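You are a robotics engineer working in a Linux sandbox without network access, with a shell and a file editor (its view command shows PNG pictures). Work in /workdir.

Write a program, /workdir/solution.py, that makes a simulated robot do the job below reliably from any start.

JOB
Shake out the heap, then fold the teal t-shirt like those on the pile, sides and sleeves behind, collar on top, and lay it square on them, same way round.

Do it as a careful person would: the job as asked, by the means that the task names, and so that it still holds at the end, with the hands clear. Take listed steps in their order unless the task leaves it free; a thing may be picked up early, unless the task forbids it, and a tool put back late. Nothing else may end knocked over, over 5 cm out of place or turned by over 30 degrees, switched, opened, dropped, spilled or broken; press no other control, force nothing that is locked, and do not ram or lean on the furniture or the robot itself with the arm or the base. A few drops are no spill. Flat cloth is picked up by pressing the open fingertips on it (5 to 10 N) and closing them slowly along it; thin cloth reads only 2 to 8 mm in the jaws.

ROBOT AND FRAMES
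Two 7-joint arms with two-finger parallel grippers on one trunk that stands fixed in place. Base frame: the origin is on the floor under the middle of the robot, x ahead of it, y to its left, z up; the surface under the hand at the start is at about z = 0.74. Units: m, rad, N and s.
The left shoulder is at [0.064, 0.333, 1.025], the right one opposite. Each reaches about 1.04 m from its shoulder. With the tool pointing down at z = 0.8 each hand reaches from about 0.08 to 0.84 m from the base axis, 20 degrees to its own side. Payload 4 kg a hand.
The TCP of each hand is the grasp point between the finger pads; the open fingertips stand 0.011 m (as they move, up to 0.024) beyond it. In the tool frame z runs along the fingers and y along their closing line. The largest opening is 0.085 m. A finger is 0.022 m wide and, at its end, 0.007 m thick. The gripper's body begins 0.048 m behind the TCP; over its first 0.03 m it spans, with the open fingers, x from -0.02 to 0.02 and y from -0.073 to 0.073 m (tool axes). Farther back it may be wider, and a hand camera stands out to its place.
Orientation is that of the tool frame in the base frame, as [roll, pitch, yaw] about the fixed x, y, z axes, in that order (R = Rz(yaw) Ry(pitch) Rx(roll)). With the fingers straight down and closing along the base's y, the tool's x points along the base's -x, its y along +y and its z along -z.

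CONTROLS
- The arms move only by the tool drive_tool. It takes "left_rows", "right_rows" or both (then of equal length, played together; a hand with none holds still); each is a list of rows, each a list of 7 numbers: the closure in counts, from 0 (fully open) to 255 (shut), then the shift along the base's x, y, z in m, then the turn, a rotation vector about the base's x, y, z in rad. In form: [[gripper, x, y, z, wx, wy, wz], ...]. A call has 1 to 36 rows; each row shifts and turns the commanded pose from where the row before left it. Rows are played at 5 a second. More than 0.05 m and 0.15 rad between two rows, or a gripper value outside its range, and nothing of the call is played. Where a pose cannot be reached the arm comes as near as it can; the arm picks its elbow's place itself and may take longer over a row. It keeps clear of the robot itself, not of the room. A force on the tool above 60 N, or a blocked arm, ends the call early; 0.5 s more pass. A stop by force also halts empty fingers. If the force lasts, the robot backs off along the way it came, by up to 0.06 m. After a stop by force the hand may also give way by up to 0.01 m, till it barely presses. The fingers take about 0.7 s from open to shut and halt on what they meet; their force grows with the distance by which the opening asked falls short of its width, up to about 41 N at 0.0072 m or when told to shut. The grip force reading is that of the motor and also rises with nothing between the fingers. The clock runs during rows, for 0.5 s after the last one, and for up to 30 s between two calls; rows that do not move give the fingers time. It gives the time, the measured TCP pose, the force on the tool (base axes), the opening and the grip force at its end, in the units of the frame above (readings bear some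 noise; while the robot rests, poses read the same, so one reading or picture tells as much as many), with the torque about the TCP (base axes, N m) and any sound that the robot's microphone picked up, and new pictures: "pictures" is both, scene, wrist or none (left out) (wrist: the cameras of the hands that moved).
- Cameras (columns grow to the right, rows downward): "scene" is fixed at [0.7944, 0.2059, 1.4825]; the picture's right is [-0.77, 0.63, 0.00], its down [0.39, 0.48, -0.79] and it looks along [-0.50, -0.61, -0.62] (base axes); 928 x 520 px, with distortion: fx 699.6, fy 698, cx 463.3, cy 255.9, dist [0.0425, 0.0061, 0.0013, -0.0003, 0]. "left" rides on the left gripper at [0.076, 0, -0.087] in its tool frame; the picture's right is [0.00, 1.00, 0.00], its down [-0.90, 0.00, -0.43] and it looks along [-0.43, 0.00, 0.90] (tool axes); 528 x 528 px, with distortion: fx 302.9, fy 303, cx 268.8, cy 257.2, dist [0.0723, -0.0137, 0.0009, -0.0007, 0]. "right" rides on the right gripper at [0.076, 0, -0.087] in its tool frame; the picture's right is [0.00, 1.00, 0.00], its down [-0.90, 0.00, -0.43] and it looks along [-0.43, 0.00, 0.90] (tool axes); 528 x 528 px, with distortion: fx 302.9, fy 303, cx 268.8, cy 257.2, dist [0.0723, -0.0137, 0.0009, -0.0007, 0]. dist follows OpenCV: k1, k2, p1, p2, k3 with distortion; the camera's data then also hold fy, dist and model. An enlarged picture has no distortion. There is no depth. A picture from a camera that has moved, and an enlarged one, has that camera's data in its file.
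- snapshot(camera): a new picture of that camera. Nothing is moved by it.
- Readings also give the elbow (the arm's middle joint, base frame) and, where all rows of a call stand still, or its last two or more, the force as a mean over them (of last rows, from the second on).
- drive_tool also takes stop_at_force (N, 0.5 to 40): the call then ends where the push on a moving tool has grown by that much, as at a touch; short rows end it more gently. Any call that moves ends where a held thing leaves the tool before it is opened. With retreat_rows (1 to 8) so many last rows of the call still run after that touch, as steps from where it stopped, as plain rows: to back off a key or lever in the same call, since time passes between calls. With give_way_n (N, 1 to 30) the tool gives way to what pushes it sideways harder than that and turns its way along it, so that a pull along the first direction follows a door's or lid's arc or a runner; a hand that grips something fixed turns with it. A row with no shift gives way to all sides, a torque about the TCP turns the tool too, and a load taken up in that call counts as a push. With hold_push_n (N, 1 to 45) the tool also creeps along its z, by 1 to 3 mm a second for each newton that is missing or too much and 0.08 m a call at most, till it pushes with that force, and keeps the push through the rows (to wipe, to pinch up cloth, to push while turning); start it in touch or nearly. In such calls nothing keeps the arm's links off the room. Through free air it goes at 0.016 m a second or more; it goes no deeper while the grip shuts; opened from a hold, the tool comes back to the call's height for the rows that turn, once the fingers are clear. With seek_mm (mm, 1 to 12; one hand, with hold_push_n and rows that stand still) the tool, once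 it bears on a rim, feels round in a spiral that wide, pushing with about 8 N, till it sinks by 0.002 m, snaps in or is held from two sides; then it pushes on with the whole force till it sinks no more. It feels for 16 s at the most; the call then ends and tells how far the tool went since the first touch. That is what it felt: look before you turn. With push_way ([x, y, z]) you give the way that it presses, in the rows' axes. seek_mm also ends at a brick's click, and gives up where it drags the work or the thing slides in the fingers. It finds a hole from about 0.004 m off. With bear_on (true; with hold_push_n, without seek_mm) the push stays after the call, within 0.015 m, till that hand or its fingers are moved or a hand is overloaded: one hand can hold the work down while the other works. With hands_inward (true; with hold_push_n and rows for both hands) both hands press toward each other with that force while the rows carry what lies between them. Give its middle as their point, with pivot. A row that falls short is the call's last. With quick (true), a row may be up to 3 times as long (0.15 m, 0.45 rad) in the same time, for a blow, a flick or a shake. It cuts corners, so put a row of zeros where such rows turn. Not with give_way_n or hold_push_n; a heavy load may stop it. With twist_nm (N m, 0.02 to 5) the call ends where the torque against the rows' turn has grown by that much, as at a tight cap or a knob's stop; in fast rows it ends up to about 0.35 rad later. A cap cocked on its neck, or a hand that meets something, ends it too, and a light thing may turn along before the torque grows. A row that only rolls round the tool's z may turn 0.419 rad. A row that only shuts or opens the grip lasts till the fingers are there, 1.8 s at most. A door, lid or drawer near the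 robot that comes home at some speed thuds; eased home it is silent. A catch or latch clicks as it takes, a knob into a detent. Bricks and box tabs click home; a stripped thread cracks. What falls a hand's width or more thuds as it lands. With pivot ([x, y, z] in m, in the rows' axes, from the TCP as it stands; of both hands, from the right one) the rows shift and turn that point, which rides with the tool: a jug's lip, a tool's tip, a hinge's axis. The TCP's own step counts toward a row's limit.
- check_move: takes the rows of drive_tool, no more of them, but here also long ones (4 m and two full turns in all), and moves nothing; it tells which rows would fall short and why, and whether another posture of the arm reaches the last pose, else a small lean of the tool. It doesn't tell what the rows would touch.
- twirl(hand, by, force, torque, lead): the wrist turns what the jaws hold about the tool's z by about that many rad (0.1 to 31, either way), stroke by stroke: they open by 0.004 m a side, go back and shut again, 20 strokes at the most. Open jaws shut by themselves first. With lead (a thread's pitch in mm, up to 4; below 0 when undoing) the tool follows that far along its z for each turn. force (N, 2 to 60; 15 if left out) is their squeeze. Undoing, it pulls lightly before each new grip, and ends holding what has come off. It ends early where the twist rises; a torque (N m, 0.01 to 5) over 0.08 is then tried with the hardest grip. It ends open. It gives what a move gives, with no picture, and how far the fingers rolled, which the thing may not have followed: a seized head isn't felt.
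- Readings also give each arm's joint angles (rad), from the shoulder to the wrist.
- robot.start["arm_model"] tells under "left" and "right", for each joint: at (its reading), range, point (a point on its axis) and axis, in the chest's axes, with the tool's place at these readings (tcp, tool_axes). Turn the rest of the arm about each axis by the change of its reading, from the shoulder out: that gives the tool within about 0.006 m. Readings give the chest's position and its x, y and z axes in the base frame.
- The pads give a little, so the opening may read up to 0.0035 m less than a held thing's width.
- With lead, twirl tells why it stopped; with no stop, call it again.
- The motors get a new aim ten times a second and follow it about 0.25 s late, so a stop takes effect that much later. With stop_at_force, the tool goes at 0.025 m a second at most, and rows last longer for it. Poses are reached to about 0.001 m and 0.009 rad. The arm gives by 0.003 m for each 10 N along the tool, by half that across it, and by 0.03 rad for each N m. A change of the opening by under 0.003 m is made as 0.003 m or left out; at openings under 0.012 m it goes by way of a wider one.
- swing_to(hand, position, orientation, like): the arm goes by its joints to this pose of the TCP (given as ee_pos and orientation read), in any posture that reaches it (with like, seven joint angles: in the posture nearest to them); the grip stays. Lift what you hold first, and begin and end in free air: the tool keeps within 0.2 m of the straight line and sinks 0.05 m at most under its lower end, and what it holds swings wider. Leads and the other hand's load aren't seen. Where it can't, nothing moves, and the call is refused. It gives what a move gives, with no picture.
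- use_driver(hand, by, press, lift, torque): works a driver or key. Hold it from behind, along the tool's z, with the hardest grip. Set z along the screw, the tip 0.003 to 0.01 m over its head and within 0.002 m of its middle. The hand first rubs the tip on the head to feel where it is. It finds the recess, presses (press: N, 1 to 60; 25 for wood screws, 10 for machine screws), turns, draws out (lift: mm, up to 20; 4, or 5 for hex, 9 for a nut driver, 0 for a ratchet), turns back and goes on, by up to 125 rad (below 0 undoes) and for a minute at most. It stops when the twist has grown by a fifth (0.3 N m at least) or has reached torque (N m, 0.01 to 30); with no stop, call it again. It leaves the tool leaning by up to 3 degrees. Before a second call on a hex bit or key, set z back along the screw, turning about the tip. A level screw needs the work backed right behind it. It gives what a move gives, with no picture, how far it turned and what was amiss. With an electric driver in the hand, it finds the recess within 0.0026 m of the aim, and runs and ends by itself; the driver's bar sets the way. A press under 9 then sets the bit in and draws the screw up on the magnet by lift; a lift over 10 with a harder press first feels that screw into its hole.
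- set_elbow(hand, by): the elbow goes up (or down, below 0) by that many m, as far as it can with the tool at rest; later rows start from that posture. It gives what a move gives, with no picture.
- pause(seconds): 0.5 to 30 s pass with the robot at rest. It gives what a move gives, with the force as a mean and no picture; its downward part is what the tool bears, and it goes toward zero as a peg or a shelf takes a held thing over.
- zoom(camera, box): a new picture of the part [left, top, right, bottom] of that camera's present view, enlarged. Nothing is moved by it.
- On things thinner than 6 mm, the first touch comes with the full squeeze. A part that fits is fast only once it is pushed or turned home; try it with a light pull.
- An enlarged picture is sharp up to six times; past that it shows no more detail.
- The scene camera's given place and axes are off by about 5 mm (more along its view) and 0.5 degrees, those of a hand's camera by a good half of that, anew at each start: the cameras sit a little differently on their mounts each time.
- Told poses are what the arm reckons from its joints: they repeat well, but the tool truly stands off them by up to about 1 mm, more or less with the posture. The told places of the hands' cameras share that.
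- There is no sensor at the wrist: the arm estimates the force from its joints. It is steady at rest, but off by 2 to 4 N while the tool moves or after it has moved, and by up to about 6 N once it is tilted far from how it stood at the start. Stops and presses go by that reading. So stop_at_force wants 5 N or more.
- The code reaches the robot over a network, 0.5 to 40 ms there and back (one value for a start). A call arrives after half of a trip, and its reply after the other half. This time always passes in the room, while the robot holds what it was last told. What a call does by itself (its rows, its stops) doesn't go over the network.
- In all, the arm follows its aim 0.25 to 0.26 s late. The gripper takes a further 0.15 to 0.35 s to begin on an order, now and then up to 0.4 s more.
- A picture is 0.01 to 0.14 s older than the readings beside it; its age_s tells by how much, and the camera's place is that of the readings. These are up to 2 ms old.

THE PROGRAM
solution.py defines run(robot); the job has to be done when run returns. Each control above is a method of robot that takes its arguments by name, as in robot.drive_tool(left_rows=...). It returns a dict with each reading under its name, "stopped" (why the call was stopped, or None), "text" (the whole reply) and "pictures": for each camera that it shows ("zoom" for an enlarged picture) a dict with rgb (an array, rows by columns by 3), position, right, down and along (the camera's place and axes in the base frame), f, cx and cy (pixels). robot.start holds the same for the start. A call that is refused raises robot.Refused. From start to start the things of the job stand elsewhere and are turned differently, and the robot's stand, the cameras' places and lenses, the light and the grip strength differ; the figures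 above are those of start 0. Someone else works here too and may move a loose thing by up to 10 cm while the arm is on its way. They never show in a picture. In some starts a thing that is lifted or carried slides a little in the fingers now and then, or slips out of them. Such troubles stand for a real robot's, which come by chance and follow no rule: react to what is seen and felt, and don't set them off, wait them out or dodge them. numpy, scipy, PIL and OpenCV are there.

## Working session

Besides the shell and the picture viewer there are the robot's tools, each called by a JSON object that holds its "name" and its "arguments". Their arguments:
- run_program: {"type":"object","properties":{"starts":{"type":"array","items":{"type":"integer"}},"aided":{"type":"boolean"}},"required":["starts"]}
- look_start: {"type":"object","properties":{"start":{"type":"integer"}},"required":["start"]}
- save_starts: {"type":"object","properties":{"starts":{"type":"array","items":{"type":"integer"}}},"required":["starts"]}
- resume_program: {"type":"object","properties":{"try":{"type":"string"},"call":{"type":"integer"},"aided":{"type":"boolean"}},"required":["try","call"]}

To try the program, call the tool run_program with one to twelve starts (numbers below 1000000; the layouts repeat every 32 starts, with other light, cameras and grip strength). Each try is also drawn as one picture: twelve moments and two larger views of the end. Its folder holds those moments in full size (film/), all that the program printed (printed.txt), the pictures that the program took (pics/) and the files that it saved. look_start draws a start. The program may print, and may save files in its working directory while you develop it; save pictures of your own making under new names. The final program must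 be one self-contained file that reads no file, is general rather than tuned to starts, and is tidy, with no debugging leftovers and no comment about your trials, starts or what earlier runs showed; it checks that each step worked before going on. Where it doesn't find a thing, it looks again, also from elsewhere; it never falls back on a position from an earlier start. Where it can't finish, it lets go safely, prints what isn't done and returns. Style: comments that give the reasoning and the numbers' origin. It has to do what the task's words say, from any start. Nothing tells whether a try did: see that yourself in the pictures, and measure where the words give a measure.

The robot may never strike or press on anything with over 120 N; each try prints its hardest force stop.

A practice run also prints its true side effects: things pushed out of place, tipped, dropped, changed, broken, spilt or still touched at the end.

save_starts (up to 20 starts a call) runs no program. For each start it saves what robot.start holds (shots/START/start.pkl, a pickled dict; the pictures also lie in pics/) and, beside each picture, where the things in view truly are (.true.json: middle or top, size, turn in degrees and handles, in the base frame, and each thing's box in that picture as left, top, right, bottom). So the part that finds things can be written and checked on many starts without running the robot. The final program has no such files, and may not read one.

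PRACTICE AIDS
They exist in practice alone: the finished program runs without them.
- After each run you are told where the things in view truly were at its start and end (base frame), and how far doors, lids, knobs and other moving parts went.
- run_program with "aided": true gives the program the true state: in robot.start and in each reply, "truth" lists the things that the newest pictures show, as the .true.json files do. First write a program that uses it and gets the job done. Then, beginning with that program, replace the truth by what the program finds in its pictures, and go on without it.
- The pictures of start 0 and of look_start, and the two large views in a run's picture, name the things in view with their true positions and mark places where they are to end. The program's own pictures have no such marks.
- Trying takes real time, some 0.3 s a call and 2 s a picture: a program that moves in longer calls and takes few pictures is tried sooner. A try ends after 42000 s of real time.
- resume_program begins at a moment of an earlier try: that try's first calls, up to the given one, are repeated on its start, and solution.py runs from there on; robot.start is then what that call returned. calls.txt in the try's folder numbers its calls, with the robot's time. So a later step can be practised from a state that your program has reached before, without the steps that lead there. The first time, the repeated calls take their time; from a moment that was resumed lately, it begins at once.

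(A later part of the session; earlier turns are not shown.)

```bash
cd /workdir; sed -n 1,420p fold.py
```

```text
"""Shake out a heaped t-shirt, fold it like those on the pile and lay it on them.

Opening.  Whatever point of a shirt is held, the cloth that hangs lowest is a hem
corner or a sleeve, and from either of those it is the other one across the
diagonal.  So the hands take the lowest tip in turn; the tip is first trailed onto
the table, where one picture gives its place.  Laid down from the diagonal, the shirt
shows the shoulder above the held hem corner, and from that side it hangs flat.

Folding.  Cloth that is lifted along a line falls into a fold on that line.  The
shirt is lifted by the cross fold, which puts the hem behind, and then by one side
fold, which puts that side and sleeve behind.  The other side goes under as the shirt
is lowered onto the pile in a zigzag.

Lengths are in m and angles in degrees.  A garment's own axes are x towards its collar
and y to the left of that, seen from above.
"""
import cv2
import numpy as np
from scipy.optimize import least_squares
from scipy.spatial.transform import Rotation

HANDS = ('left', 'right')
TABLE = 0.74
PILE_TOP = TABLE + 0.044        # a board of 0.006 and two shirts of 0.019 each

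# The arm's links, from its model.  Poses are planned for the fingertips, where the
# cloth leaves the hand; they stand 0.011 to 0.024 beyond the TCP.
UPPER_ARM, FOREARM, WRIST_TO_TCP, TCP_TO_TIP = 0.42, 0.314, 0.309, 0.022
WIDE = 0.085
EMPTY = 0.0008                  # shut jaws read 0, one layer of jersey 0.0012


def mirrored(half):
    half = np.array(half, float)
    return np.vstack([half, half[::-1] * [1, -1]])


# Outlines measured in pictures from above, with the middle of the print as origin.
HEM, SEAM, COLLAR = -0.37, 0.23, 0.252
CROSS_FOLD, SIDE_FOLD = -0.113, 0.137
SHOULDER = (0.202, 0.222)
NECK = [(0.235, 0.085), (COLLAR, 0.072), (0.238, 0.04)]
SLEEVE = [(0.015, SEAM), (-0.012, 0.255), (0.10, 0.347)]
SHIRT = mirrored([(HEM, SEAM), *SLEEVE, SHOULDER, *NECK])
HALVED = mirrored([(CROSS_FOLD, SEAM), *SLEEVE, SHOULDER, *NECK])
FOLDED = mirrored([(-0.109, 0.138), (0.216, 0.138), (0.228, 0.085), (0.242, 0.072), (0.23, 0.04)])
PRINT_AREA = 0.013              # its yellow part, in square metres
DIAGONAL = 0.74                 # from a hem corner to the far sleeve
TIP_INSET = 0.03
PINCH_WIDTH = 0.05
FOLD_PINCH_WIDTH = 0.05
PUSH = 7
CLOSING = (0,)


class Setback(Exception):
    """A step did not work; the shirt has to be put down and looked at afresh."""


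def heading(angle):
    return np.array([np.cos(np.radians(angle)), np.sin(np.radians(angle))])


def bearing(vector):
    return np.degrees(np.arctan2(vector[1], vector[0]))


def wrapped(angle):
    return (angle + 180) % 360 - 180


def placed(pose, points):
    """Points in a garment's own axes, for the garment at pose (x, y, angle)."""
    c, s = heading(pose[2])
    return np.asarray(points, float) @ [[c, s], [-s, c]] + pose[:2]


def own(pose, points):
    """The inverse of placed."""
    c, s = heading(pose[2])
    return (np.asarray(points, float) - pose[:2]) @ [[c, -s], [s, c]]


# ------------------------------------------------------------------------ vision

CELL = 0.0025
ORIGIN = np.array([0.1, -0.85])
GRID = np.stack(np.meshgrid(np.arange(400), np.arange(600), indexing='ij'), -1) * CELL + ORIGIN


def project(picture, points):
    """The pixels of base frame points."""
    p = points - np.asarray(picture['position'])
    depth = p @ picture['along']
    x, y = (p @ picture[axis] / np.maximum(depth, 1e-3) for axis in ('right', 'down'))
    x, y = np.clip(x, -1.6, 1.6), np.clip(y, -1.6, 1.6)     # the lens model ends there
    k1, k2, p1, p2, k3 = picture.get('dist', np.zeros(5))
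    r2 = x * x + y * y
    gain = 1 + r2 * (k1 + r2 * (k2 + r2 * k3))
    u = (x * gain + 2 * p1 * x * y + p2 * (r2 + 2 * x * x)) * picture['f'] + picture['cx']
    v = (y * gain + 2 * p2 * x * y + p1 * (r2 + 2 * y * y)) * picture.get('fy', picture['f']) + picture['cy']
    return u.astype(np.float32), v.astype(np.float32)


def disc(radius):
    return cv2.getStructuringElement(cv2.MORPH_ELLIPSE, (2 * round(radius / CELL) + 1,) * 2)


def area_of(outline, margin=0.0):
    """The cells that an outline covers, grown or shrunk by a margin."""
    cells = np.zeros(GRID.shape[:2], np.uint8)
    corners = (np.asarray(outline) - ORIGIN)[:, ::-1] / CELL
    cv2.fillPoly(cells, [np.round(corners).astype(np.int32)], 1)
    return (cv2.dilate if margin > 0 else cv2.erode)(cells, disc(abs(margin))) > 0


def blobs(cells, least):
    """The connected parts of at least that area, the largest first."""
    count, labels, stats, _ = cv2.connectedComponentsWithStats(cells.astype(np.uint8))
    sizes = stats[:, cv2.CC_STAT_AREA] * CELL ** 2
    return [labels == i for i in sorted(range(1, count), key=lambda i: -sizes[i]) if sizes[i] >= least]


def sample(image, points):
    """Values of a map at points between its cells."""
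    at = np.clip((np.asarray(points) - ORIGIN) / CELL, 0, np.array(image.shape) - 1.001)
    i, j = at.astype(int).T
    a, b = (at % 1).T
    return ((image[i, j] * (1 - b) + image[i, j + 1] * b) * (1 - a)
            + (image[i + 1, j] * (1 - b) + image[i + 1, j + 1] * b) * a)


def along_edges(outline, step=0.008):
    return np.vstack([np.linspace(a, b, max(1, round(np.linalg.norm(b - a) / step)), endpoint=False)
                      for a, b in zip(outline, np.roll(outline, -1, 0))])


class Photo:
    """A picture from an open hand, with what is needed to leave the robot out of it."""

    def __init__(self, picture, other_arm):
        self.picture = picture
        self.eye = np.asarray(picture['position'])
        self.other_arm = other_arm      # as balls: (middle, radius)
        rgb = cv2.GaussianBlur(np.asarray(picture['rgb'], np.float32), (0, 0), 0.8) + 1
        v, u = np.indices(rgb.shape[:2])
        u, v = (u - picture['cx']) / picture['f'], (v - picture['cy']) / picture['f']
        # The open fingers reach into the picture's lower corners, the palm into its bottom.
        clear = ~((v > 0.11) & (abs(u) > 0.31) | (v > 0.55))
        self.clear = clear.astype(np.uint8)
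        # Table and walls are near grey, so they give the colour cast.
        grey = clear & (rgb.min(2) > 0.62 * rgb.max(2)) & (rgb.min(2) > 60)
        cast = np.median(rgb[grey], 0) if grey.sum() > 2000 else np.ones(3)
        self.rgb = rgb / (cast / cast.mean()).astype(np.float32)


class TopView:
    """The photos merged into a map of the level plane at one height."""

    def __init__(self, photos, height):
        plane = np.dstack([GRID, np.full(GRID.shape[:2], height)])
        best = np.zeros(GRID.shape[:2])
        self.rgb = np.ones(plane.shape, np.float32)
        for photo in photos:
            u, v = project(photo.picture, plane)
            ray = plane - photo.eye
            ray /= np.linalg.norm(ray, axis=2, keepdims=True)
            # The steepest view counts, since it shifts raised cloth the least.
            steep = -ray[..., 2] * cv2.remap(photo.clear, u, v, cv2.INTER_NEAREST)
            for middle, radius in photo.other_arm:
                offset = middle - photo.eye
                steep[ray @ offset > np.sqrt(max(offset @ offset - radius ** 2, 0))] = 0
            seen = cv2.remap(photo.rgb, u, v, cv2.INTER_LINEAR, borderMode=cv2.BORDER_REPLICATE)
            self.rgb[steep > best] = seen[steep > best]
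            best = np.maximum(best, steep)
        self.known = best > 0.5
        red, green, blue = self.rgb.transpose(2, 0, 1)
        # Red over the other two is 0.45 to 0.7 in the teal cloth, over 0.85 elsewhere.
        teal = self.known & (red < 0.39 * (green + blue)) & (green + blue > 2 * red + 16)
        teal = cv2.morphologyEx(teal.astype(np.uint8), cv2.MORPH_OPEN, disc(CELL)) > 0
        # Yellow with cloth round it is the print; the white parts of that are holes to fill.
        yellow = self.known & (blue < 0.66 * green) & (red > green) & (red > 60)
        self.print = np.zeros_like(teal)
        for blob in blobs(yellow, 0.0004):
            rim = (cv2.dilate(blob.astype(np.uint8), disc(0.015)) > 0) & ~blob & self.known
            if teal[rim].mean() > 0.3:
                self.print |= blob
        cloth = cv2.morphologyEx((teal | self.print).astype(np.uint8), cv2.MORPH_CLOSE, disc(0.005))
        contours, _ = cv2.findContours(cloth, cv2.RETR_EXTERNAL, cv2.CHAIN_APPROX_SIMPLE)
        self.cloth = (cv2.drawContours(cloth, contours, -1, 1, -1) > 0) & self.known

    def hide(self, cells):
        self.known = self.known & ~cells
        self.cloth = self.cloth & ~cells
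        self.print = self.print & ~cells
        return self

    def fit(self, outline, guesses):
        """The pose that lays an outline on the cloth's edges, and the share of it that agrees."""
        bare = cv2.dilate((self.known & ~self.cloth).astype(np.uint8), disc(CELL)) > 0
        edge = self.cloth & bare
        gap = cv2.distanceTransform((~edge).astype(np.uint8), cv2.DIST_L2, 5) * CELL
        known = cv2.erode(self.known.astype(np.uint8), disc(0.005)).astype(np.float32)
        points = along_edges(outline)

        def agreement(pose, within):
            at = placed(pose, points)
            seen = sample(known, at)
            # Points that can't be seen count a little against a pose.
            return (seen * np.clip(1.5 - sample(gap, at) / within, 0, 1)).sum() / (seen.sum() + 15)

        pose = np.array(max(guesses, key=lambda guess: agreement(np.array(guess), 0.02)), float)
        for scale in (0.015, 0.004):
            seen = points[sample(known, placed(pose, points)) > 0.5]
            if len(seen) > 10:
                pose = least_squares(lambda p: sample(gap, placed(p, seen)), pose, loss='cauchy', f_scale=scale,
                                     x_scale=[0.01, 0.01, 3], diff_step=None, max_nfev=40).x
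        return pose, agreement(pose, 0.008)

    def search(self, outline):
        """For each turn of an outline, the place where it covers the most cloth and the least table."""
        coarse = 4
        votes = np.where(self.cloth, 1, -1).astype(np.float32) * self.known
        votes = cv2.resize(votes, None, fx=1 / coarse, fy=1 / coarse, interpolation=cv2.INTER_AREA)
        reach = int(np.linalg.norm(outline, axis=1).max() / (coarse * CELL)) + 1
        found = []
        for angle in range(-180, 180, 5):
            stencil = np.zeros((2 * reach + 1,) * 2, np.float32)
            corners = placed(np.array([0, 0, angle]), outline)[:, ::-1] / (coarse * CELL) + reach
            cv2.fillPoly(stencil, [np.round(corners).astype(np.int32)], 1)
            score = cv2.filter2D(votes, -1, stencil, borderType=cv2.BORDER_CONSTANT)
            cell = np.array(np.unravel_index(score.argmax(), score.shape))
            found.append((score.max(), [*(ORIGIN + (cell * coarse + (coarse - 1) / 2) * CELL), angle]))
        found.sort(key=lambda entry: -entry[0])
        return [pose for score, pose in found if score >= 0.9 * found[0][0]] or [found[0][1]]

    def prints(self):
        """The middles of the prints that show nearly whole."""
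        joined = cv2.morphologyEx(self.print.astype(np.uint8), cv2.MORPH_CLOSE, disc(0.005))
        return [GRID[blob].mean(0) for blob in blobs(joined, 0.8 * PRINT_AREA)]

    def covered(self, outline):
        """The share of the visible cells inside an outline that show cloth."""
        inside = area_of(outline, -0.008) & self.known
        return self.cloth[inside].sum() / max(inside.sum(), 1)


def find_pile(photos):
    """The pose of the pile's top shirt, or None."""
    view = TopView(photos, PILE_TOP)
    fits = [view.fit(FOLDED, [(*middle, angle) for angle in range(-180, 180, 4)]) for middle in view.prints()]
    pose, agreement = max(fits, key=lambda fit: fit[1], default=(None, 0))
    return pose if agreement > 0.55 else None


def find_wall(photo, pile):
    """The y of the wall on the right: the longest straight step in colour that runs along x."""
    view = TopView([photo], TABLE)
    view.hide(cv2.dilate(view.cloth.astype(np.uint8), disc(0.03)) > 0)
    colour = cv2.GaussianBlur(np.log(view.rgb), (0, 0), 1)
    usable = cv2.erode(view.known.astype(np.uint8), disc(0.015)) > 0
    usable &= (abs(GRID[..., 0] - pile[0] - 0.25) < 0.3) & (abs(GRID[..., 1] - pile[1] + 0.7) < 0.17)
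    # Shadows change the brightness gradually and leave the tint, so the tint weighs more.
    step = np.roll(colour, 2, 1) - np.roll(colour, -2, 1)
    step = np.dstack([step.mean(2), 4 * (step[..., 0] - step[..., 2])]) * usable[..., None]
    strength = np.linalg.norm(step.sum(0), axis=1) / (usable.sum(0) + 30)
    return GRID[0, strength.argmax(), 1] if strength.max() > 0.04 else None


# ------------------------------------------------------------------------ motion

def spot(xy, z, yaw, tilt=0.0):
    """A waypoint: the fingertips' place, the camera's side, and the outward tilt that is wanted."""
    return np.array([xy[0], xy[1], z, yaw, tilt], float)


class Arms:
    """Moves the hands along waypoints and watches what they hold."""

    def __init__(self, robot):
        self.robot = robot
        self.state = dict(robot.start)
        chest = np.array(self.state['chest position'])
        self.shoulder = {hand: chest + self.state['arm_model'][hand]['point'][1] for hand in HANDS}
        self.opening = dict.fromkeys(HANDS, WIDE)
        self.holding = set()
        self.at = {}

    def call(self, name, **arguments):
        try:
            reply = getattr(self.robot, name)(**arguments)
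        except self.robot.Refused as refusal:
            reply = dict(self.robot.pause(seconds=0.5), stopped=f'refused: {refusal}')
        self.state.update(reply)
        return reply

    def tcp(self, hand):
        return np.array(self.state[hand + '_ee_pos']), Rotation.from_euler('xyz', self.state[hand + '_orientation'])

    def tip(self, hand):
        position, turn = self.tcp(hand)
        return position + turn.apply([0, 0, TCP_TO_TIP])

    def outward(self, hand, xy):
        return bearing(np.asarray(xy) - self.shoulder[hand][:2])

    def facing(self, hand, xy, z, tilt=0.0):
        """A waypoint with the camera on the far side, where the wrist is in the middle of its range."""
        return spot(xy, z, self.outward(hand, xy), tilt)

    def pose(self, hand, point):
        """The TCP pose for a waypoint.  The tool tilts in the arm's plane, as little as the joints allow."""
        offset = point[:3] - self.shoulder[hand]
        tilt = np.radians(np.arange(-25, 95, 0.25))
        out = np.hypot(*offset[:2]) - (WRIST_TO_TCP + TCP_TO_TIP) * np.sin(tilt)
        up = offset[2] + (WRIST_TO_TCP + TCP_TO_TIP) * np.cos(tilt)
        span = np.hypot(out, up)
        forearm = np.arctan2(out, up) + np.arccos(
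            np.clip((span ** 2 + FOREARM ** 2 - UPPER_ARM ** 2) / (2 * span * FOREARM), -1, 1))
        # The elbow allows spans from 0.24 to 0.73 and the wrist bends by 2.04 rad; keep some reserve.
        beyond = (np.maximum(span - 0.70, 0) + np.maximum(0.26 - span, 0)
                  + 0.2 * np.maximum(np.pi - tilt - forearm - 1.92, 0))
        tilt = tilt[np.argmin(100 * beyond + abs(tilt - np.radians(point[4])))]
        axis = np.append(heading(bearing(offset) - 90), 0)
        turn = Rotation.from_rotvec(axis * tilt) * Rotation.from_euler('xz', [180, point[3]], degrees=True)
        return point[:3] - turn.apply([0, 0, TCP_TO_TIP]), turn

    def row(self, hand, shift=(0, 0, 0), turn=(0, 0, 0)):
        return [float(value) for value in (255 * max(1 - self.opening[hand] / WIDE, 0), *shift, *turn)]

    def drive(self, rows, **options):
        return self.call('drive_tool', **{hand + '_rows': rows[hand] for hand in rows}, **options)

    def check_hold(self):
        lost = {hand for hand in self.holding if self.state[hand + '_width'] < EMPTY}
        self.holding -= lost
        if lost:
            raise Setback('no cloth in the %s hand' % ' and '.join(sorted(lost)))

    def move(self, paths, speed=0.25, most_rows=24):
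        """Take each hand through its waypoints; the hands reach their nth waypoints together."""
        track = {hand: [self.at[hand]] for hand in paths}
        for leg in range(max(map(len, paths.values()))):
            ends = {hand: (track[hand][-1], path[min(leg, len(path) - 1)]) for hand, path in paths.items()}
            length = max(np.linalg.norm((b - a)[:3]) for a, b in ends.values())
            for count in range(int(length / (0.2 * speed) + 1), 80):
                points = {hand: np.linspace(a, b, count + 1) for hand, (a, b) in ends.items()}
                turns = [Rotation.concatenate([self.pose(hand, p)[1] for p in points[hand]]) for hand in paths]
                if max((turn[1:] * turn[:-1].inv()).magnitude().max() for turn in turns) < 0.28:
                    break
            for hand in paths:
                track[hand] += list(points[hand][1:])
        done, last, stops = 0, len(track[hand]) - 1, 0
        while done < last:
            # Short calls, so that a lost grip is noticed soon.
            upto = done + int(np.ceil((last - done) / np.ceil((last - done) / most_rows)))
            rows = {}
            for hand in paths:
                poses = [self.tcp(hand)] + [self.pose(hand, p) for p in track[hand][done + 1:upto + 1]]
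                rows[hand] = [self.row(hand, q - p, (s * r.inv()).as_rotvec())
                              for (p, r), (q, s) in zip(poses, poses[1:])]
            steps = np.vstack(list(rows.values()))
            quick = (np.linalg.norm(steps[:, 1:4], axis=1).max() > 0.0499
                     or np.linalg.norm(steps[:, 4:], axis=1).max() > 0.1499)
            stopped = self.drive(rows, quick=bool(quick))['stopped']
            misses = [sum(np.linalg.norm(track[hand][i][:3] - self.tip(hand)) for hand in paths)
                      for i in range(done + 1, upto + 1)]
            # A row that can't be reached also ends a call, without counting as a stop.
            stopped = stopped or misses[-1] > 0.03 and 'a hand fell short of its aim'
            done = done + 1 + int(np.argmin(misses)) if stopped else upto
            stops += bool(stopped)
            for hand in paths:
                self.at[hand] = np.append(self.tip(hand), track[hand][done][3:]) if stopped else track[hand][done]
            self.check_hold()
            if stopped and (stops > 3 or 'force' in stopped or 'block' in stopped):
                raise Setback(stopped)

    def feel(self, shifts, force):
        """Creep by the shifts until something resists.  Tells whether it did."""
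        count = int(max(map(np.linalg.norm, shifts.values())) / 0.045) + 1
        stopped = self.drive({hand: [self.row(hand, np.divide(shift, count))] * count
                              for hand, shift in shifts.items()}, stop_at_force=force)['stopped']
        for hand in shifts:
            self.at[hand] = np.append(self.tip(hand), self.at[hand][3:])
        self.check_hold()
        return bool(stopped)

    def grip(self, hands, opening):
        self.opening.update(dict.fromkeys(hands, opening))
        self.holding = self.holding - set(hands) if opening else self.holding | set(hands)
        self.drive({hand: [self.row(hand)] for hand in hands})
        self.check_hold()

    def press(self, hands, rows):
        return self.drive({hand: [self.row(hand)] * rows for hand in hands}, hold_push_n=PUSH, push_way=[0, 0, -1])

    def pinch(self, targets, opening, clearance=0.015):
        """Pick up flat cloth: press the open fingertips on it at the targets and close them along it."""
        self.opening.update(dict.fromkeys(targets, opening))
        self.move({hand: [p + [0, 0, 0.09, 0, 0], p + [0, 0, clearance, 0, 0]] for hand, p in targets.items()}, 0.4)
        # The hands creep down by 0.003 a row, and go no deeper while they shut.
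        rows = int(clearance / 0.003) + 1
        for _ in range(6):
            self.press(targets, rows)
            rows = 3
            if min(self.state[hand + '_contact_force'][2] for hand in targets) < PUSH - 3:
                continue
            for width in CLOSING:
                self.opening.update({hand: min(width, self.opening[hand]) for hand in targets})
                stopped = self.press(targets, 1)['stopped']
                if stopped:
                    break
            if not stopped:
                break
            # Fingers that stick and slip read as a dropped thing; press again from where they stand.
            self.opening.update({hand: self.state[hand + '_width'] for hand in targets
                                 if self.state[hand + '_width'] > 0.012})
        for hand in targets:
            self.at[hand] = np.append(self.tip(hand), self.at[hand][3:])
        if any(self.opening[hand] for hand in targets):
```

```bash
cd /workdir; sed -n 420,900p fold.py
```

```text
        if any(self.opening[hand] for hand in targets):
            raise Setback('the fingers found nothing to press on')
        self.holding |= set(targets)
        self.check_hold()

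    def release(self, hands):
        """Open only a little, so that the fingers don't push the cloth about, and rise."""
        self.grip(hands, 0.035)
        self.move({hand: [self.at[hand] + [0, 0, 0.1, 0, 0]] for hand in hands})

    def shake(self, hands):
        stroke = np.array([0, 0, 0.1, 0, 0])
        self.move({hand: [self.at[hand] - stroke, self.at[hand]] * 2 + [self.at[hand]] * 2 for hand in hands}, 0.55)

    def photo(self, hand, picture=None):
        other = HANDS[hand == 'left']
        tcp, turn = self.tcp(other)
        joints = [self.shoulder[other], np.array(self.state[other + '_elbow']),
                  tcp - turn.apply([0, 0, WRIST_TO_TCP]), tcp - turn.apply([0, 0, 0.02])]
        balls = [(point, 0.06) for a, b in zip(joints, joints[1:]) for point in np.linspace(a, b, 10)]
        balls += [(tcp + turn.apply(place), 0.05) for place in ([0.08, 0, -0.11], [0, 0.04, -0.06], [0, -0.04, -0.06])]
        return Photo(picture or self.call('snapshot', camera=hand)['pictures'][hand], balls)

    def unpark(self, points):
        """From the start posture to the working one: elbow up, wrist straight, camera on the far side."""
        rows = {}
        for hand, y in zip(HANDS, (0.12, -0.28)):
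            # Half a turn swings the camera past the hand's right, so first get clear of the wall.
            shift = (np.array([0.45, y, 1.1]) - self.tcp(hand)[0]) / 6
            rows[hand] = [self.row(hand, shift)] * 6 + [self.row(hand, turn=(0, 0, np.pi / 8))] * 8
        self.drive(rows, quick=True)
        for hand, point in points.items():
            position, turn = self.pose(hand, point)
            self.call('swing_to', hand=hand, position=position.tolist(), orientation=turn.as_euler('xyz').tolist(),
                      like=[0, 0.3, 0, 1.2, 0, 1.2, 0])
            self.at[hand] = np.append(self.tip(hand), point[3:])


# ----------------------------------------------------------------------- the job

class Job:
    def __init__(self, robot):
        self.arms = Arms(robot)
        self.photos = []
        self.pile = None        # pose of the print on the pile's top shirt
        self.wall = None        # y of the wall
        self.right = None       # y where the working strip ends on the wall's side
        self.near = None        # x where it ends on the robot's side

    # -- looking

    def lookouts(self):
        """Both cameras 0.65 m above the table, one over the pile and one over the strip beside it."""
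        left, right = (0.2, -0.25) if self.right is None else (self.pile[1], self.right + 0.3)
        return {'left': spot((0.5, left), 1.25, 0, 15), 'right': spot((0.53, right), 1.25, 0, 15)}

    def look(self):
        arms = self.arms
        arms.opening.update(dict.fromkeys(HANDS, WIDE))
        paths = {}
        for hand, lookout in self.lookouts().items():
            # Outward first: rising close to the shoulder would throw the elbow round.
            paths[hand] = [spot(lookout, min(arms.at[hand][2] + 0.15, lookout[2]), 0, 5), lookout]
        arms.move(paths, 0.45)
        self.take_photos()

    def take_photos(self):
        self.photos = [self.arms.photo(hand) for hand in HANDS]
        pile = find_pile(self.photos)
        self.pile = self.pile if pile is None else pile

    def survey(self):
        """Find the pile and the wall, which bound the strip of table that is free to work on."""
        arms = self.arms
        arms.unpark(self.lookouts())
        self.take_photos()
        for xy in ((0.42, 0.05), (0.42, 0.35), (0.62, 0.2)):
            if self.pile is None:
                arms.move({'left': [spot(xy, 1.2, 0, 15)]}, 0.4)
                self.take_photos()
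        if self.pile is None:
            raise LookupError('the pile of folded shirts was not found')
        wall = find_wall(self.photos[1], self.pile)
        # If it isn't seen, allow no more room than the shirt needs.
        self.wall = self.pile[1] - 0.66 if wall is None else wall
        # Farther from the pile than 0.70 the left arm could not help.
        self.right = max(self.wall, self.pile[1] - 0.70)
        # The pile's fold lies at the table's edge, and the hands come no nearer than 0.30.
        self.near = max(0.30, self.pile[0] - 0.07)

    def pile_area(self, margin):
        """The pile with its board and the shirt below, which stand out by up to 0.015."""
        return area_of(placed(self.pile, mirrored([(-0.12, 0.153), (0.27, 0.153)])), margin)

    def support(self, xy):
        on_pile = sample(self.pile_area(0.02), [xy])[0] > 0.5
        return PILE_TOP if on_pile else TABLE

    def shirt_view(self, photos, height=TABLE + 0.004):
        """The map without the pile, which has the shirt's colour, and with the shirt as its only cloth."""
        view = TopView(photos, height).hide(self.pile_area(0.015))
        # Seen at a slant, the pile's top also hides or mimics cloth beside it.
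        corners = np.c_[placed(self.pile, mirrored([(-0.12, 0.15), (0.26, 0.15)])), np.full(4, PILE_TOP)]
        for photo in photos:
            stretch = (photo.eye[2] - height) / (photo.eye[2] - PILE_TOP)
            view.hide(area_of((photo.eye + (corners - photo.eye) * stretch)[:, :2], 0.005))
        parts = blobs(view.cloth, 0.004)
        if not parts:
            raise Setback('the shirt is not in view')
        view.hide(view.cloth & ~parts[0])
        return view

    def extreme(self, hand, direction, inset):
        """Look for the cloth that reaches farthest in a direction; give a point that far inside it."""
        view = self.shirt_view([self.arms.photo(hand)], TABLE + 0.008)
        points = GRID[cv2.morphologyEx(view.cloth.astype(np.uint8), cv2.MORPH_OPEN, disc(0.005)) > 0]
        tip = points[np.argmax(points @ direction)]
        # Half-way round a small arc about the tip lies the middle of the cloth behind it.
        arc = points[abs(np.linalg.norm(points - tip, axis=1) - inset) < CELL]
        inward = arc.mean(0) - tip if len(arc) else -direction
        return tip + inset * inward / np.linalg.norm(inward)

    def take_extreme(self, hand, direction, watch):
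        """Pinch the tip of cloth that reaches farthest in a direction.  After a miss, look again."""
        arms = self.arms
        for tries_left in (2, 1, 0):
            arms.opening[hand] = WIDE
            if np.linalg.norm(arms.at[hand] - watch) > 0.01:
                arms.move({hand: [watch]}, 0.4)
            xy = self.extreme(hand, direction, TIP_INSET + 0.008 * (2 - tries_left))
            xy[1] = max(xy[1], self.wall + 0.085)
            try:
                return arms.pinch({hand: arms.facing(hand, xy, TABLE)}, PINCH_WIDTH, 0.025)
            except Setback:
                if not tries_left:
                    raise

    # -- shaking out

    def grasp_heap(self, hand):
        """Take the shirt where it is thickest."""
        arms = self.arms

        def thickest(photos):
            view = self.shirt_view(photos, TABLE + 0.06)
            depth = cv2.distanceTransform(view.cloth.astype(np.uint8), cv2.DIST_L2, 5)
            # The open hand is 0.073 wide on either side.
            depth[GRID[..., 1] < self.wall + 0.11] *= 1e-3
            xy = GRID[depth > 0.9 * depth.max()].mean(0)
            return np.maximum(xy, [0.3, self.wall + 0.11]), view.cloth.sum() * CELL ** 2

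        xy, size = thickest(self.photos)
        # Look again from close by, since the heap may have been moved meanwhile.
        arms.move({**self.waiting(), hand: [arms.facing(hand, xy, 1.02, 20)]}, 0.4)
        if size < 0.08:
            xy, _ = thickest([arms.photo(hand)])
            # So small a heap stands about 0.14 high: shut the fingers in its top layers.
            arms.move({hand: [arms.facing(hand, xy, TABLE + height) for height in (0.18, 0.08)]}, 0.3)
            try:
                return arms.grip([hand], 0)
            except Setback:
                pass
        arms.pinch({hand: arms.facing(hand, xy, self.support(xy))}, PINCH_WIDTH, 0.04)

    def waiting(self):
        """Where each hand is out of the other's way."""
        return {'left': [spot((0.5, self.pile[1] + 0.08), 1.15, -30, 15)],
                'right': [spot((0.68, self.right + 0.11), 1.15, 0, 15)]}

    def hang(self, hand, xy):
        """Lift the shirt clear of the table by one hand and shake it."""
        arms = self.arms
        arms.move({**self.waiting(), hand: [arms.facing(hand, (arms.at[hand][:2] + xy) / 2, 1.15, 20)]}, most_rows=10)
        arms.move({hand: [arms.facing(hand, xy, TABLE + DIAGONAL + 0.07)]}, 0.35, most_rows=12)
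        arms.shake([hand])

    def take_hem(self):
        """Trail the shirt onto the table from the right hand; the left takes the tip that hung lowest."""
        arms, y = self.arms, self.right
        start, end = np.array([0.73, y + 0.44]), np.array([0.37, y + 0.14])
        self.hang('right', start)
        # Going sideways as fast as down lays the cloth out straight, wherever it first touches.
        arms.move({'right': [arms.facing('right', start, TABLE + DIAGONAL), spot(end, TABLE + 0.28, 0),
                             spot(end, TABLE + 0.12, 0)]})
        arms.grip(['right'], WIDE)
        watch = arms.facing('left', (0.57, y + 0.44), 1.05, 25)
        arms.move({'right': [spot(end + [0.1, 0], 1.0, 0)] + self.waiting()['right'],
                   'left': [arms.at['left'], watch]}, 0.45)
        self.take_extreme('left', (start - end) / np.linalg.norm(start - end), watch)

    def take_sleeve(self):
        """The same from the left hand to the right.  Tells whether the shirt hung by its whole diagonal;
        only then is the left hand on a corner, and keeps its hold."""
        arms, y = self.arms, self.right
        start, way = np.array([0.48, y + 0.35]), heading(38)
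        self.hang('left', start + [0.08, 0.12])

        def along(distance, height):
            return arms.facing('left', start + distance * way, TABLE + height)

        # Friction holds the trailing cloth in a catenary, so the hand goes sideways faster than down at first.
        watch = spot(start + [0.04, -0.1], 1.05, 0, 15)
        arms.opening['right'] = WIDE
        arms.move({'left': [along(0, DIAGONAL), along(0.22, DIAGONAL - 0.11), along(0.45, DIAGONAL - 0.29)],
                   'right': [arms.at['right'], arms.at['right'], watch]})
        try:
            whole = (self.extreme('right', -way, TIP_INSET) - start) @ way < 0.2
        except Setback:
            whole = False
        if not whole:
            arms.move({'left': [along(0.56, 0.28), along(0.56, 0.12)]})
            arms.grip(['left'], WIDE)
            arms.move({'left': [along(0.5, 0.3)] + self.waiting()['left']}, 0.45)
            watch = watch + [0.15, 0.15, 0, 0, 0]
        self.take_extreme('right', -way, watch)
        return whole

    def carry(self, line, speed=0.25):
        """Move the held line; each entry gives the right hand's xy, the bearing of the left hand from
        it, and the height.  Both hands turn with the line, and their distance stays."""
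        arms = self.arms
        span = arms.at['left'][:3] - arms.at['right'][:3]
        paths = {hand: [] for hand in HANDS}
        for xy, angle, z in line:
            for hand, distance in zip(HANDS, (np.linalg.norm(span), 0)):
                at = xy + distance * heading(angle)
                yaw = arms.at[hand][3] + wrapped(angle - bearing(span))
                paths[hand].append(spot(at, max(z, self.support(at) + 0.02), yaw))
        arms.move(paths, speed)

    def spread(self, depth):
        """Lift the shirt by both hands, pull it taut, shake it and draw it flat onto the table.

        It hangs by depth.  Drawn towards the robot by as much, it comes to lie behind the hands.
        """
        arms, y = self.arms, self.right + 0.115
        span = np.linalg.norm(arms.at['left'][:3] - arms.at['right'][:3])
        far = min(self.near + depth + 0.02, 0.88)
        paths = {}
        for hand, offset in zip(HANDS, (span, 0)):
            top = spot((min(far, 0.78), y + offset), TABLE + depth + 0.13, -10)
            paths[hand] = [arms.at[hand] * 0.7 + top * 0.3 + [0, 0, 0.05, 0, 0], top]
        # The first waypoints lie no farther apart than the hands do now, so nothing is strained.
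        arms.move(paths, 0.35)
        arms.feel({'left': (0, 0.06, 0), 'right': (0, -0.015, 0)}, 8)
        arms.move({'left': [arms.at['left'] - [0, 0.006, 0, 0, 0]]})
        arms.shake(HANDS)
        self.carry([((far, y), 90, TABLE + depth + 0.01),
                    (((far + self.near) / 2 - 0.02, y), 90, TABLE + depth / 2),
                    ((self.near, y), 90, TABLE + 0.04)])
        return np.linalg.norm(arms.at['left'][:2] - arms.at['right'][:2])

    def take_shoulder(self):
        """The right hand leaves the sleeve for the shoulder on the side of the held hem corner."""
        arms = self.arms
        # That shoulder lies 0.40 along the diagonal and 0.41 off it.
        expected = arms.at['left'][:2] + [0.40, -0.39]
        arms.release(['right'])
        arms.opening['right'] = WIDE
        watch = spot(expected - [0.08, 0.05], 1.1, 0, 20)
        arms.move({'right': [spot((0.5, self.right + 0.2), 1.0, 0), watch]}, 0.4)
        # Its corner points 17 degrees towards the sleeve that was held.
        self.take_extreme('right', heading(-17), watch)

    def lay_flat(self):
        self.spread(SEAM + SHIRT[:, 1].max())
        self.arms.release(HANDS)

    def shake_out(self):
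        """From a hold of one hand to the shirt lying spread, with its collar to the right."""
        for _ in range(3):
            if 'left' not in self.arms.holding:
                self.take_hem()
            if self.take_sleeve():
                break
        else:
            raise Setback('no corner of the shirt was caught')
        self.spread(0.43)
        self.take_shoulder()
        self.lay_flat()

    def turn_over(self, pose):
        """Take the spread shirt by its far side and lay it out again, which puts the other face up."""
        arms = self.arms
        side = np.sign(own(pose, pose[:2] + [1, 0])[1])
        hem, shoulder = placed(pose, [(HEM + 0.035, side * (SEAM - 0.025)), (SHOULDER[0] - 0.025, side * 0.21)])
        shoulder[1] = max(shoulder[1], self.wall + 0.085)
        # Both fingers need the table under them, not the pile's edge.
        while sample(self.pile_area(0.04), [hem])[0] > 0:
            hem = hem + 0.01 * heading(pose[2])
        arms.pinch({'left': arms.facing('left', hem, TABLE), 'right': arms.facing('right', shoulder, TABLE)},
                   PINCH_WIDTH)
        self.lay_flat()

    # -- folding

    def fold_across(self, view, pose):
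        """Lift the shirt by both side seams on the cross fold and draw it down with the collar half on top."""
        arms = self.arms
        middle = placed(pose, (CROSS_FOLD, 0))
        targets = {}
        for hand, side in zip(HANDS, (1, -1)):
            line = middle + side * np.outer(np.arange(0.12, 0.27, CELL), heading(pose[2] + 90))
            cloth = np.flatnonzero(sample(view.cloth, line) > 0.5)
            if not len(cloth):
                raise Setback('a side seam is not where the outline has it')
            xy = line[cloth[-1]] - side * 0.025 * heading(pose[2] + 90)
            # The fingers close across the fold, unless the hand has to tilt: then they must close level.
            near = np.linalg.norm(xy - arms.shoulder[hand][:2]) < 0.68
            targets[hand] = spot(xy, TABLE, pose[2] + 90) if near else arms.facing(hand, xy, TABLE)
        arms.pinch(targets, PINCH_WIDTH)
        # The collar ends 30 degrees to the right, which brings the right side fold within both hands' reach.
        angle, length = -30, COLLAR - CROSS_FOLD
        span = arms.at['left'][:2] - arms.at['right'][:2]
        end = np.array([self.near + 0.12, self.right + 0.46]) - np.linalg.norm(span) / 2 * heading(angle + 90)
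        start = end + length * heading(angle)
        pivot = start + np.linalg.norm(span) * heading(angle + 90)
        turning = [(pivot - np.linalg.norm(span) * heading(a), a, TABLE + length + 0.06) for a in (20, 40, angle + 90)]
        self.carry([(arms.at['right'][:2] + [0.03, 0], bearing(span), TABLE + 0.2)] + turning)
        arms.call('pause', seconds=0.5)
        self.carry([(start, angle + 90, TABLE + length + 0.01),
                    (start - 0.10 * heading(angle), angle + 90, TABLE + length - 0.11),
                    (end + 0.02 * heading(angle), angle + 90, TABLE + 0.05),
                    (end, angle + 90, TABLE + 0.02)])
        arms.release(HANDS)

    def fold_onto_pile(self, view, pose):
        """Lift the halved shirt by its right side fold and lower it onto the pile in a zigzag."""
        arms = self.arms
        # The second hand still has the hem under it, which would hang askew otherwise.
        holds = {'left': CROSS_FOLD + 0.02, 'right': CROSS_FOLD + 0.22}
        arms.pinch({hand: spot(placed(pose, (x, -SIDE_FOLD)), TABLE, pose[2]) for hand, x in holds.items()},
                   FOLD_PINCH_WIDTH)

        def follow(frames):
            arms.move({hand: [spot(placed(frame, (x, y)), z, frame[2]) for frame, y, z in frames]
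                       for hand, x in holds.items()})

        # Peel it off the table in an arc, until it hangs free by the fold's width and the far sleeve.
        hang = SIDE_FOLD + SHIRT[:, 1].max()
        top = PILE_TOP + 0.012
        pile = self.pile + np.append(heading(self.pile[2]) * (-0.109 - CROSS_FOLD), 0)
        between = (pose + pile) / 2 + [0.05, 0, 0]
        follow([(pose, -SIDE_FOLD + 0.02, TABLE + 0.15), (pose + [0.05, 0, 0], -0.02, TABLE + 0.33),
                (between, -0.07, top + hang + 0.03), (pile, -0.07, top + hang + 0.03)])
        arms.call('pause', seconds=1.0)
        # The far side lands first and is drawn to the left fold; then the front comes back over it.
        follow([(pile, -0.07, top + hang), (pile, 0.04, top + 0.37), (pile, SIDE_FOLD, top + 2 * SIDE_FOLD)])
        follow([(pile, 0.05, top + 0.21), (pile, -SIDE_FOLD + 0.03, top + 0.05), (pile, -SIDE_FOLD, top + 0.015)])
        arms.release(HANDS)

    # -- the whole

    def step(self):
        """Look at the shirt and do what its state calls for.  Tells whether it now lies on the pile."""
        view = self.shirt_view(self.photos)
        prints = view.prints()
        if prints:
            pose, agreement = view.fit(HALVED, [(*prints[0], angle) for angle in range(-180, 180, 4)])
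            hem_shows = view.covered(placed(pose, mirrored([(CROSS_FOLD - 0.1, 0.2), (CROSS_FOLD - 0.03, 0.2)])))
            if agreement > 0.5 and hem_shows < 0.2 and abs(pose[2] + 30) < 25:
                self.fold_onto_pile(view, pose)
                return True
        pose, agreement = view.fit(SHIRT, view.search(SHIRT))
        body = view.covered(placed(pose, mirrored([(HEM, SEAM), SHOULDER])))
        pose[2] = wrapped(pose[2])
        in_place = abs(pose[2] + 90) < 30
        print(f'shirt at {pose.round(3)}, outline {agreement:.2f}, body {body:.2f}, print {np.round(prints, 3)}')
        if in_place and body > 0.85 and prints:
            pose[:2] = prints[0]
            self.fold_across(view, pose)
        elif in_place and body > 0.8:
            self.turn_over(pose)
        else:
            self.grasp_heap('right')
            self.shake_out()
        return False

    def let_go(self):
        """Lower what is still held to the table and leave it there."""
        arms = self.arms
        for hand in sorted(arms.holding):
            try:
                if len(arms.holding) == 1:
                    arms.move({hand: [arms.facing(hand, (0.55, self.right + 0.36), TABLE + 0.2)]})
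            except Setback:
                pass
            arms.holding.discard(hand)
            arms.grip([hand], WIDE)

    def run(self):
        self.survey()
        for _ in range(MOST_STEPS):
            try:
                finished = self.step()
                self.look()
                if finished:
                    return
            except Setback as setback:
                print('setback:', setback)
                self.let_go()
                self.look()
        print('not done: the shirt could not be folded onto the pile')


MOST_STEPS = 6


def run(robot):
    try:
        Job(robot).run()
    except (LookupError, Setback) as reason:
        print('not done:', reason)
```

```bash
cd /workdir; cat tools/lg.py | head -40; cat tools/film.py; cat tools/tops.py; python tools/lg.py 011_start5 | cut -c1-200
```

```text
# usage: lg.py run [from [to]] : compact log
import sys,pickle,re,numpy as np
d='/workdir/runs/'+sys.argv[1]; a=int(sys.argv[2]) if len(sys.argv)>2 else 1; b=int(sys.argv[3]) if len(sys.argv)>3 else 999
L=pickle.load(open(d+'/log.pkl','rb')); T=open(d+'/log.txt').read(); W={int(m[0]):m[1] for m in re.findall(r'#(\d+) .*wall=\d+\(\+(\d+)\)',T)}
X={}; n=0
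for l in T.split('\n'):
    if l.startswith('#'): n=int(l.split()[0][1:])
    elif l.strip() and not l.startswith(('    l ','    r ','    T ')): X.setdefault(n,[]).append(l.strip()[:170])
t0=0
for i,(name,k,r,w) in enumerate(L,1):
    t=r.get('time',t0) if r else t0
    if a<=i<=b:
        s=f"{i} {'<'.join(w.split('<')[:3])[:34]}"
        if r and 'time' in r:
            s+=f" {t-t0:.1f}s/{W.get(i)}"
            for h in('left','right'):
                if h+'_rows' in k or r[h+'_width']<.02: s+=f" {h[0]}({','.join('%.3f'%x for x in r[h+'_ee_pos'])} w{r[h+'_width']*1000:.1f} F{r[h+'_contact_force'][2]:.0f})"
            if r['stopped']: s+=' STOP '+re.sub(r'stopped in row|the force on the tool changed by as much|; the commanded.*','',r['stopped'])[:50]
        print(s)
        for x in X.get(i,[]): print('      ',x)
    t0=t
# usage: film.py height width run:calls ...   calls like 12,15s,16l,17r (default camera: what exists, scene first)
import sys,cv2,numpy as np,os,pickle,glob
H=int(sys.argv[1]); W=int(sys.argv[2]); ims=[]
for a in sys.argv[3:]:
    run,calls=a.split(':'); d='/workdir/runs/'+run
    for c in calls.split(','):
        cam={'s':'scene','l':'left','r':'right'}.get(c[-1]); n=int(c.rstrip('slr'))+1
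        f=[x for x in sorted(glob.glob(f'{d}/pics/{n:03d}_*.png'),reverse=True) if cam is None or cam in x]
        if not f: continue
        im=cv2.imread(f[0]); im=cv2.resize(im,(int(im.shape[1]*H/im.shape[0]),H),interpolation=cv2.INTER_AREA)
        cv2.putText(im,run.split('start')[-1]+':'+c,(3,14),0,0.5,(0,0,255),1); ims.append(im)
rows=[[]]
for im in ims:
    if sum(i.shape[1] for i in rows[-1])+im.shape[1]>W and rows[-1]: rows.append([])
    rows[-1].append(im)
rows=[np.hstack(r) for r in rows]; w=max(r.shape[1] for r in rows)
if os.path.exists('/workdir/v/a.png'): os.remove('/workdir/v/a.png')
cv2.imwrite('/workdir/v/a.png',np.vstack([np.pad(r,((0,0),(0,w-r.shape[1]),(0,0))) for r in rows]))
# usage: tops.py looks|tips|both scale per run[:from-to]... : top views with true corners (red hem, blue sleeve, white neck) and next pinch points (green)
from replay import *
mode,scale,per=sys.argv[1],float(sys.argv[2]),int(sys.argv[3]); ims=[]
for a in sys.argv[4:]:
    name,_,rg=a.partition(':'); lo,hi=map(int,(rg or '6-999').split('-')); R=Run(name); todo=[]
    if mode!='tips': todo+=[(n,[n,n+1]) for n in R.looks()]
    if mode!='looks': todo+=[(i,[i]) for i,x in enumerate(R.L,1) if x[0]=='snapshot' and 'take_photos' not in x[3] and 'grasp' not in x[3] and not(i<len(R.L) and R.L[i][0]=='snapshot')]
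    for n,ns in sorted(todo):
        if not lo<=n<=hi: continue
        im=image(fold.TopView([R.photo(i) for i in ns],.745)); T=R.truth(ns[-1])
        if T and 'own_corners' in T:
            for p,c in zip(T['own_corners']+[T['neck']],[(0,0,255)]*2+[(255,0,0)]*2+[(255,255,255)]): cv2.circle(im,px(p),4,c,-1 if p[2]<.82 else 1)
        for x in R.L[ns[-1]:ns[-1]+4]:
            if x[3].startswith('press') and x[2]:
                for h in fold.HANDS:
                    if h+'_rows' in x[1]:
                        p=np.array(x[2][h+'_ee_pos']); y=fold.Rotation.from_euler('xyz',x[2][h+'_orientation']).as_matrix(); p=p+.022*y[:,2]; w=x[2][h+'_width']/2
                        cv2.line(im,px(p-w*y[:,1]),px(p+w*y[:,1]),(0,255,0),2)
                break
        im=im[30:380,70:570]; im=cv2.resize(im,None,fx=scale,fy=scale,interpolation=cv2.INTER_AREA)
        w=[x for x in R.L[n-1][3].split('<') if x.startswith(('take_h','take_s','look','fold','surv'))]
        cv2.putText(im,f'{R.n}:{n} {w[0] if w else ""}',(3,14),0,.5,(0,0,255),1); ims.append(im)
sheet(ims,per)
1 unpark<survey 4.6s/12 l(0.450,0.120,1.099 w85.2 F-1) r(0.450,-0.281,1.100 w85.2 F1)
2 unpark<survey 3.8s/10
3 unpark<survey 3.4s/9
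4 photo<take_photos<survey
5 photo<take_photos<survey
       shirt at [ 1.094 -0.826 30.   ], outline 0.00, body 0.00, print []
6 move<grasp_heap<step 2.6s/8 l(0.494,0.283,1.172 w85.2 F0) r(0.627,-0.435,1.041 w85.2 F1)
7 photo<grasp_heap<step
8 move<grasp_heap<step 2.2s/82 r(0.649,-0.438,0.842 w85.2 F0)
9 grip<grasp_heap<step 2.7s/262 r(0.649,-0.438,0.842 w7.7 F1)
10 move<hang<take_hem 2.9s/348 l(0.494,0.284,1.171 w85.2 F-2) r(0.682,-0.248,1.170 w7.7 F-0)
11 move<hang<take_hem 2.7s/302 r(0.710,-0.065,1.553 w7.1 F-1)
12 move<shake<hang 2.6s/143 r(0.709,-0.065,1.555 w7.1 F-2)
13 move<take_hem<shake_out 5.4s/284 r(0.371,-0.357,0.881 w7.1 F1)
14 grip<take_hem<shake_out 1.5s/65 r(0.371,-0.357,0.881 w85.2 F1)
15 move<take_hem<shake_out 3.1s/31 l(0.563,-0.050,1.071 w85.2 F-0) r(0.674,-0.386,1.171 w85.2 F0)
16 photo<extreme<take_extreme
17 move<pinch<take_extreme 1.7s/13 l(0.553,-0.213,0.789 w35.2 F2)
18 press<pinch<take_extreme 2.3s/95 l(0.554,-0.212,0.767 w35.5 F6)
19 press<pinch<take_extreme 2.1s/91 l(0.554,-0.213,0.768 w2.7 F8)
20 move<hang<take_sleeve 2.5s/88 l(0.551,-0.114,1.165 w2.7 F0) r(0.675,-0.386,1.172 w85.2 F-0)
21 move<hang<take_sleeve 1.8s/62 l(0.544,-0.014,1.555 w2.4 F0)
22 move<shake<hang 1.8s/53 l(0.544,-0.016,1.556 w2.4 F1)
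23 move<take_sleeve<shake_out 4.3s/211 l(0.819,0.134,1.208 w2.4 F0) r(0.514,-0.248,1.071 w85.2 F1)
24 photo<extreme<take_sleeve
25 photo<extreme<take_extreme
26 move<pinch<take_extreme 1.9s/78 l(0.818,0.134,1.208 w2.4 F2) r(0.509,-0.114,0.786 w35.5 F1)
27 press<pinch<take_extreme 2.3s/105 l(0.818,0.134,1.208 w2.4 F2) r(0.510,-0.115,0.774 w35.5 F3)
28 press<pinch<take_extreme 1.2s/46 l(0.818,0.134,1.208 w2.4 F2) r(0.511,-0.114,0.770 w35.5 F2)
29 press<pinch<take_extreme 1.1s/45 l(0.818,0.134,1.208 w2.4 F2) r(0.511,-0.115,0.767 w35.5 F4)
30 press<pinch<take_extreme 1.1s/46 l(0.818,0.134,1.208 w2.4 F2) r(0.511,-0.114,0.766 w35.5 F7)
31 press<pinch<take_extreme 2.4s/113 l(0.818,0.134,1.208 w2.4 F2) r(0.511,-0.114,0.768 w4.4 F7)
32 move<spread<shake_out 3.7s/170 l(0.764,0.223,1.315 w2.4 F1) r(0.763,-0.381,1.310 w4.4 F0)
33 feel<spread<shake_out 3.7s/150 l(0.765,0.283,1.314 w2.4 F0) r(0.763,-0.397,1.312 w4.4 F-0)
34 move<spread<shake_out 1.4s/61 l(0.765,0.275,1.315 w2.4 F1) r(0.763,-0.396,1.312 w4.4 F-0)
35 move<shake<spread 1.8s/81 l(0.761,0.277,1.324 w2.4 F6) r(0.758,-0.396,1.321 w4.4 F4)
36 move<carry<spread 4.0s/181 l(0.339,0.290,0.817 w2.4 F1) r(0.339,-0.383,0.793 w4.4 F1)
37 grip<release<take_shoulder 1.4s/66 l(0.339,0.290,0.817 w2.4 F2) r(0.339,-0.383,0.793 w35.2 F1)
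38 move<release<take_shoulder 1.7s/94 l(0.339,0.290,0.817 w2.4 F2) r(0.335,-0.382,0.902 w35.2 F1)
39 move<take_shoulder<shake_out 1.9s/91 l(0.339,0.290,0.817 w2.4 F2) r(0.648,-0.151,1.120 w85.2 F0)
40 photo<extreme<take_extreme
41 move<pinch<take_extreme 1.7s/84 l(0.339,0.290,0.817 w2.4 F3) r(0.747,-0.063,0.791 w35.5 F4)
42 press<pinch<take_extreme 2.3s/100 l(0.339,0.290,0.817 w2.4 F3) r(0.746,-0.064,0.766 w35.5 F4)
43 press<pinch<take_extreme 2.4s/117 l(0.339,0.290,0.817 w2.4 F3) r(0.747,-0.064,0.767 w2.7 F8)
44 move<spread<lay_flat 3.6s/252 l(0.760,0.170,1.455 w2.4 F0) r(0.759,-0.381,1.449 w2.7 F-0)
45 feel<spread<lay_flat 3.0s/117 l(0.760,0.212,1.454 w2.4 F3) r(0.759,-0.381,1.449 w2.7 F0) STOP  2 (left hand):  as was asked
46 move<spread<lay_flat 0.8s/40 l(0.760,0.205,1.455 w2.4 F2) r(0.758,-0.382,1.450 w2.7 F-0)
47 move<shake<spread 1.7s/85 l(0.759,0.205,1.455 w2.4 F2) r(0.759,-0.380,1.449 w2.7 F0)
48 move<carry<spread 4.9s/343 l(0.339,0.202,0.825 w2.4 F-1) r(0.336,-0.385,0.802 w2.7 F0)
49 grip<release<lay_flat 1.8s/190 l(0.339,0.202,0.825 w35.2 F-2) r(0.336,-0.385,0.802 w34.8 F1)
50 move<release<lay_flat 1.8s/74 l(0.334,0.201,0.924 w35.2 F0) r(0.335,-0.383,0.901 w34.8 F0)
51 move<look 2.2s/7 l(0.494,0.205,1.272 w85.2 F0) r(0.524,-0.198,1.272 w85.2 F1)
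52 photo<take_photos<look
53 photo<take_photos<look
       shirt at [  0.485  -0.184 -87.604], outline 0.42, body 0.91, print [[ 0.485 -0.198]]
54 move<pinch<fold_across 2.8s/32 l(0.681,-0.077,0.778 w35.5 F2) r(0.332,-0.092,0.777 w35.2 F2)
55 press<pinch<fold_across 1.7s/181 l(0.681,-0.076,0.767 w35.5 F5) r(0.332,-0.091,0.769 w35.2 F2)
56 press<pinch<fold_across 1.1s/130 l(0.681,-0.076,0.767 w35.5 F7) r(0.333,-0.091,0.768 w35.5 F5)
```

```bash
cd /workdir; python tools/film.py 330 1800 011_start5:36,39,43,44,47,48,50,51,54
```

```text
(no output)
```

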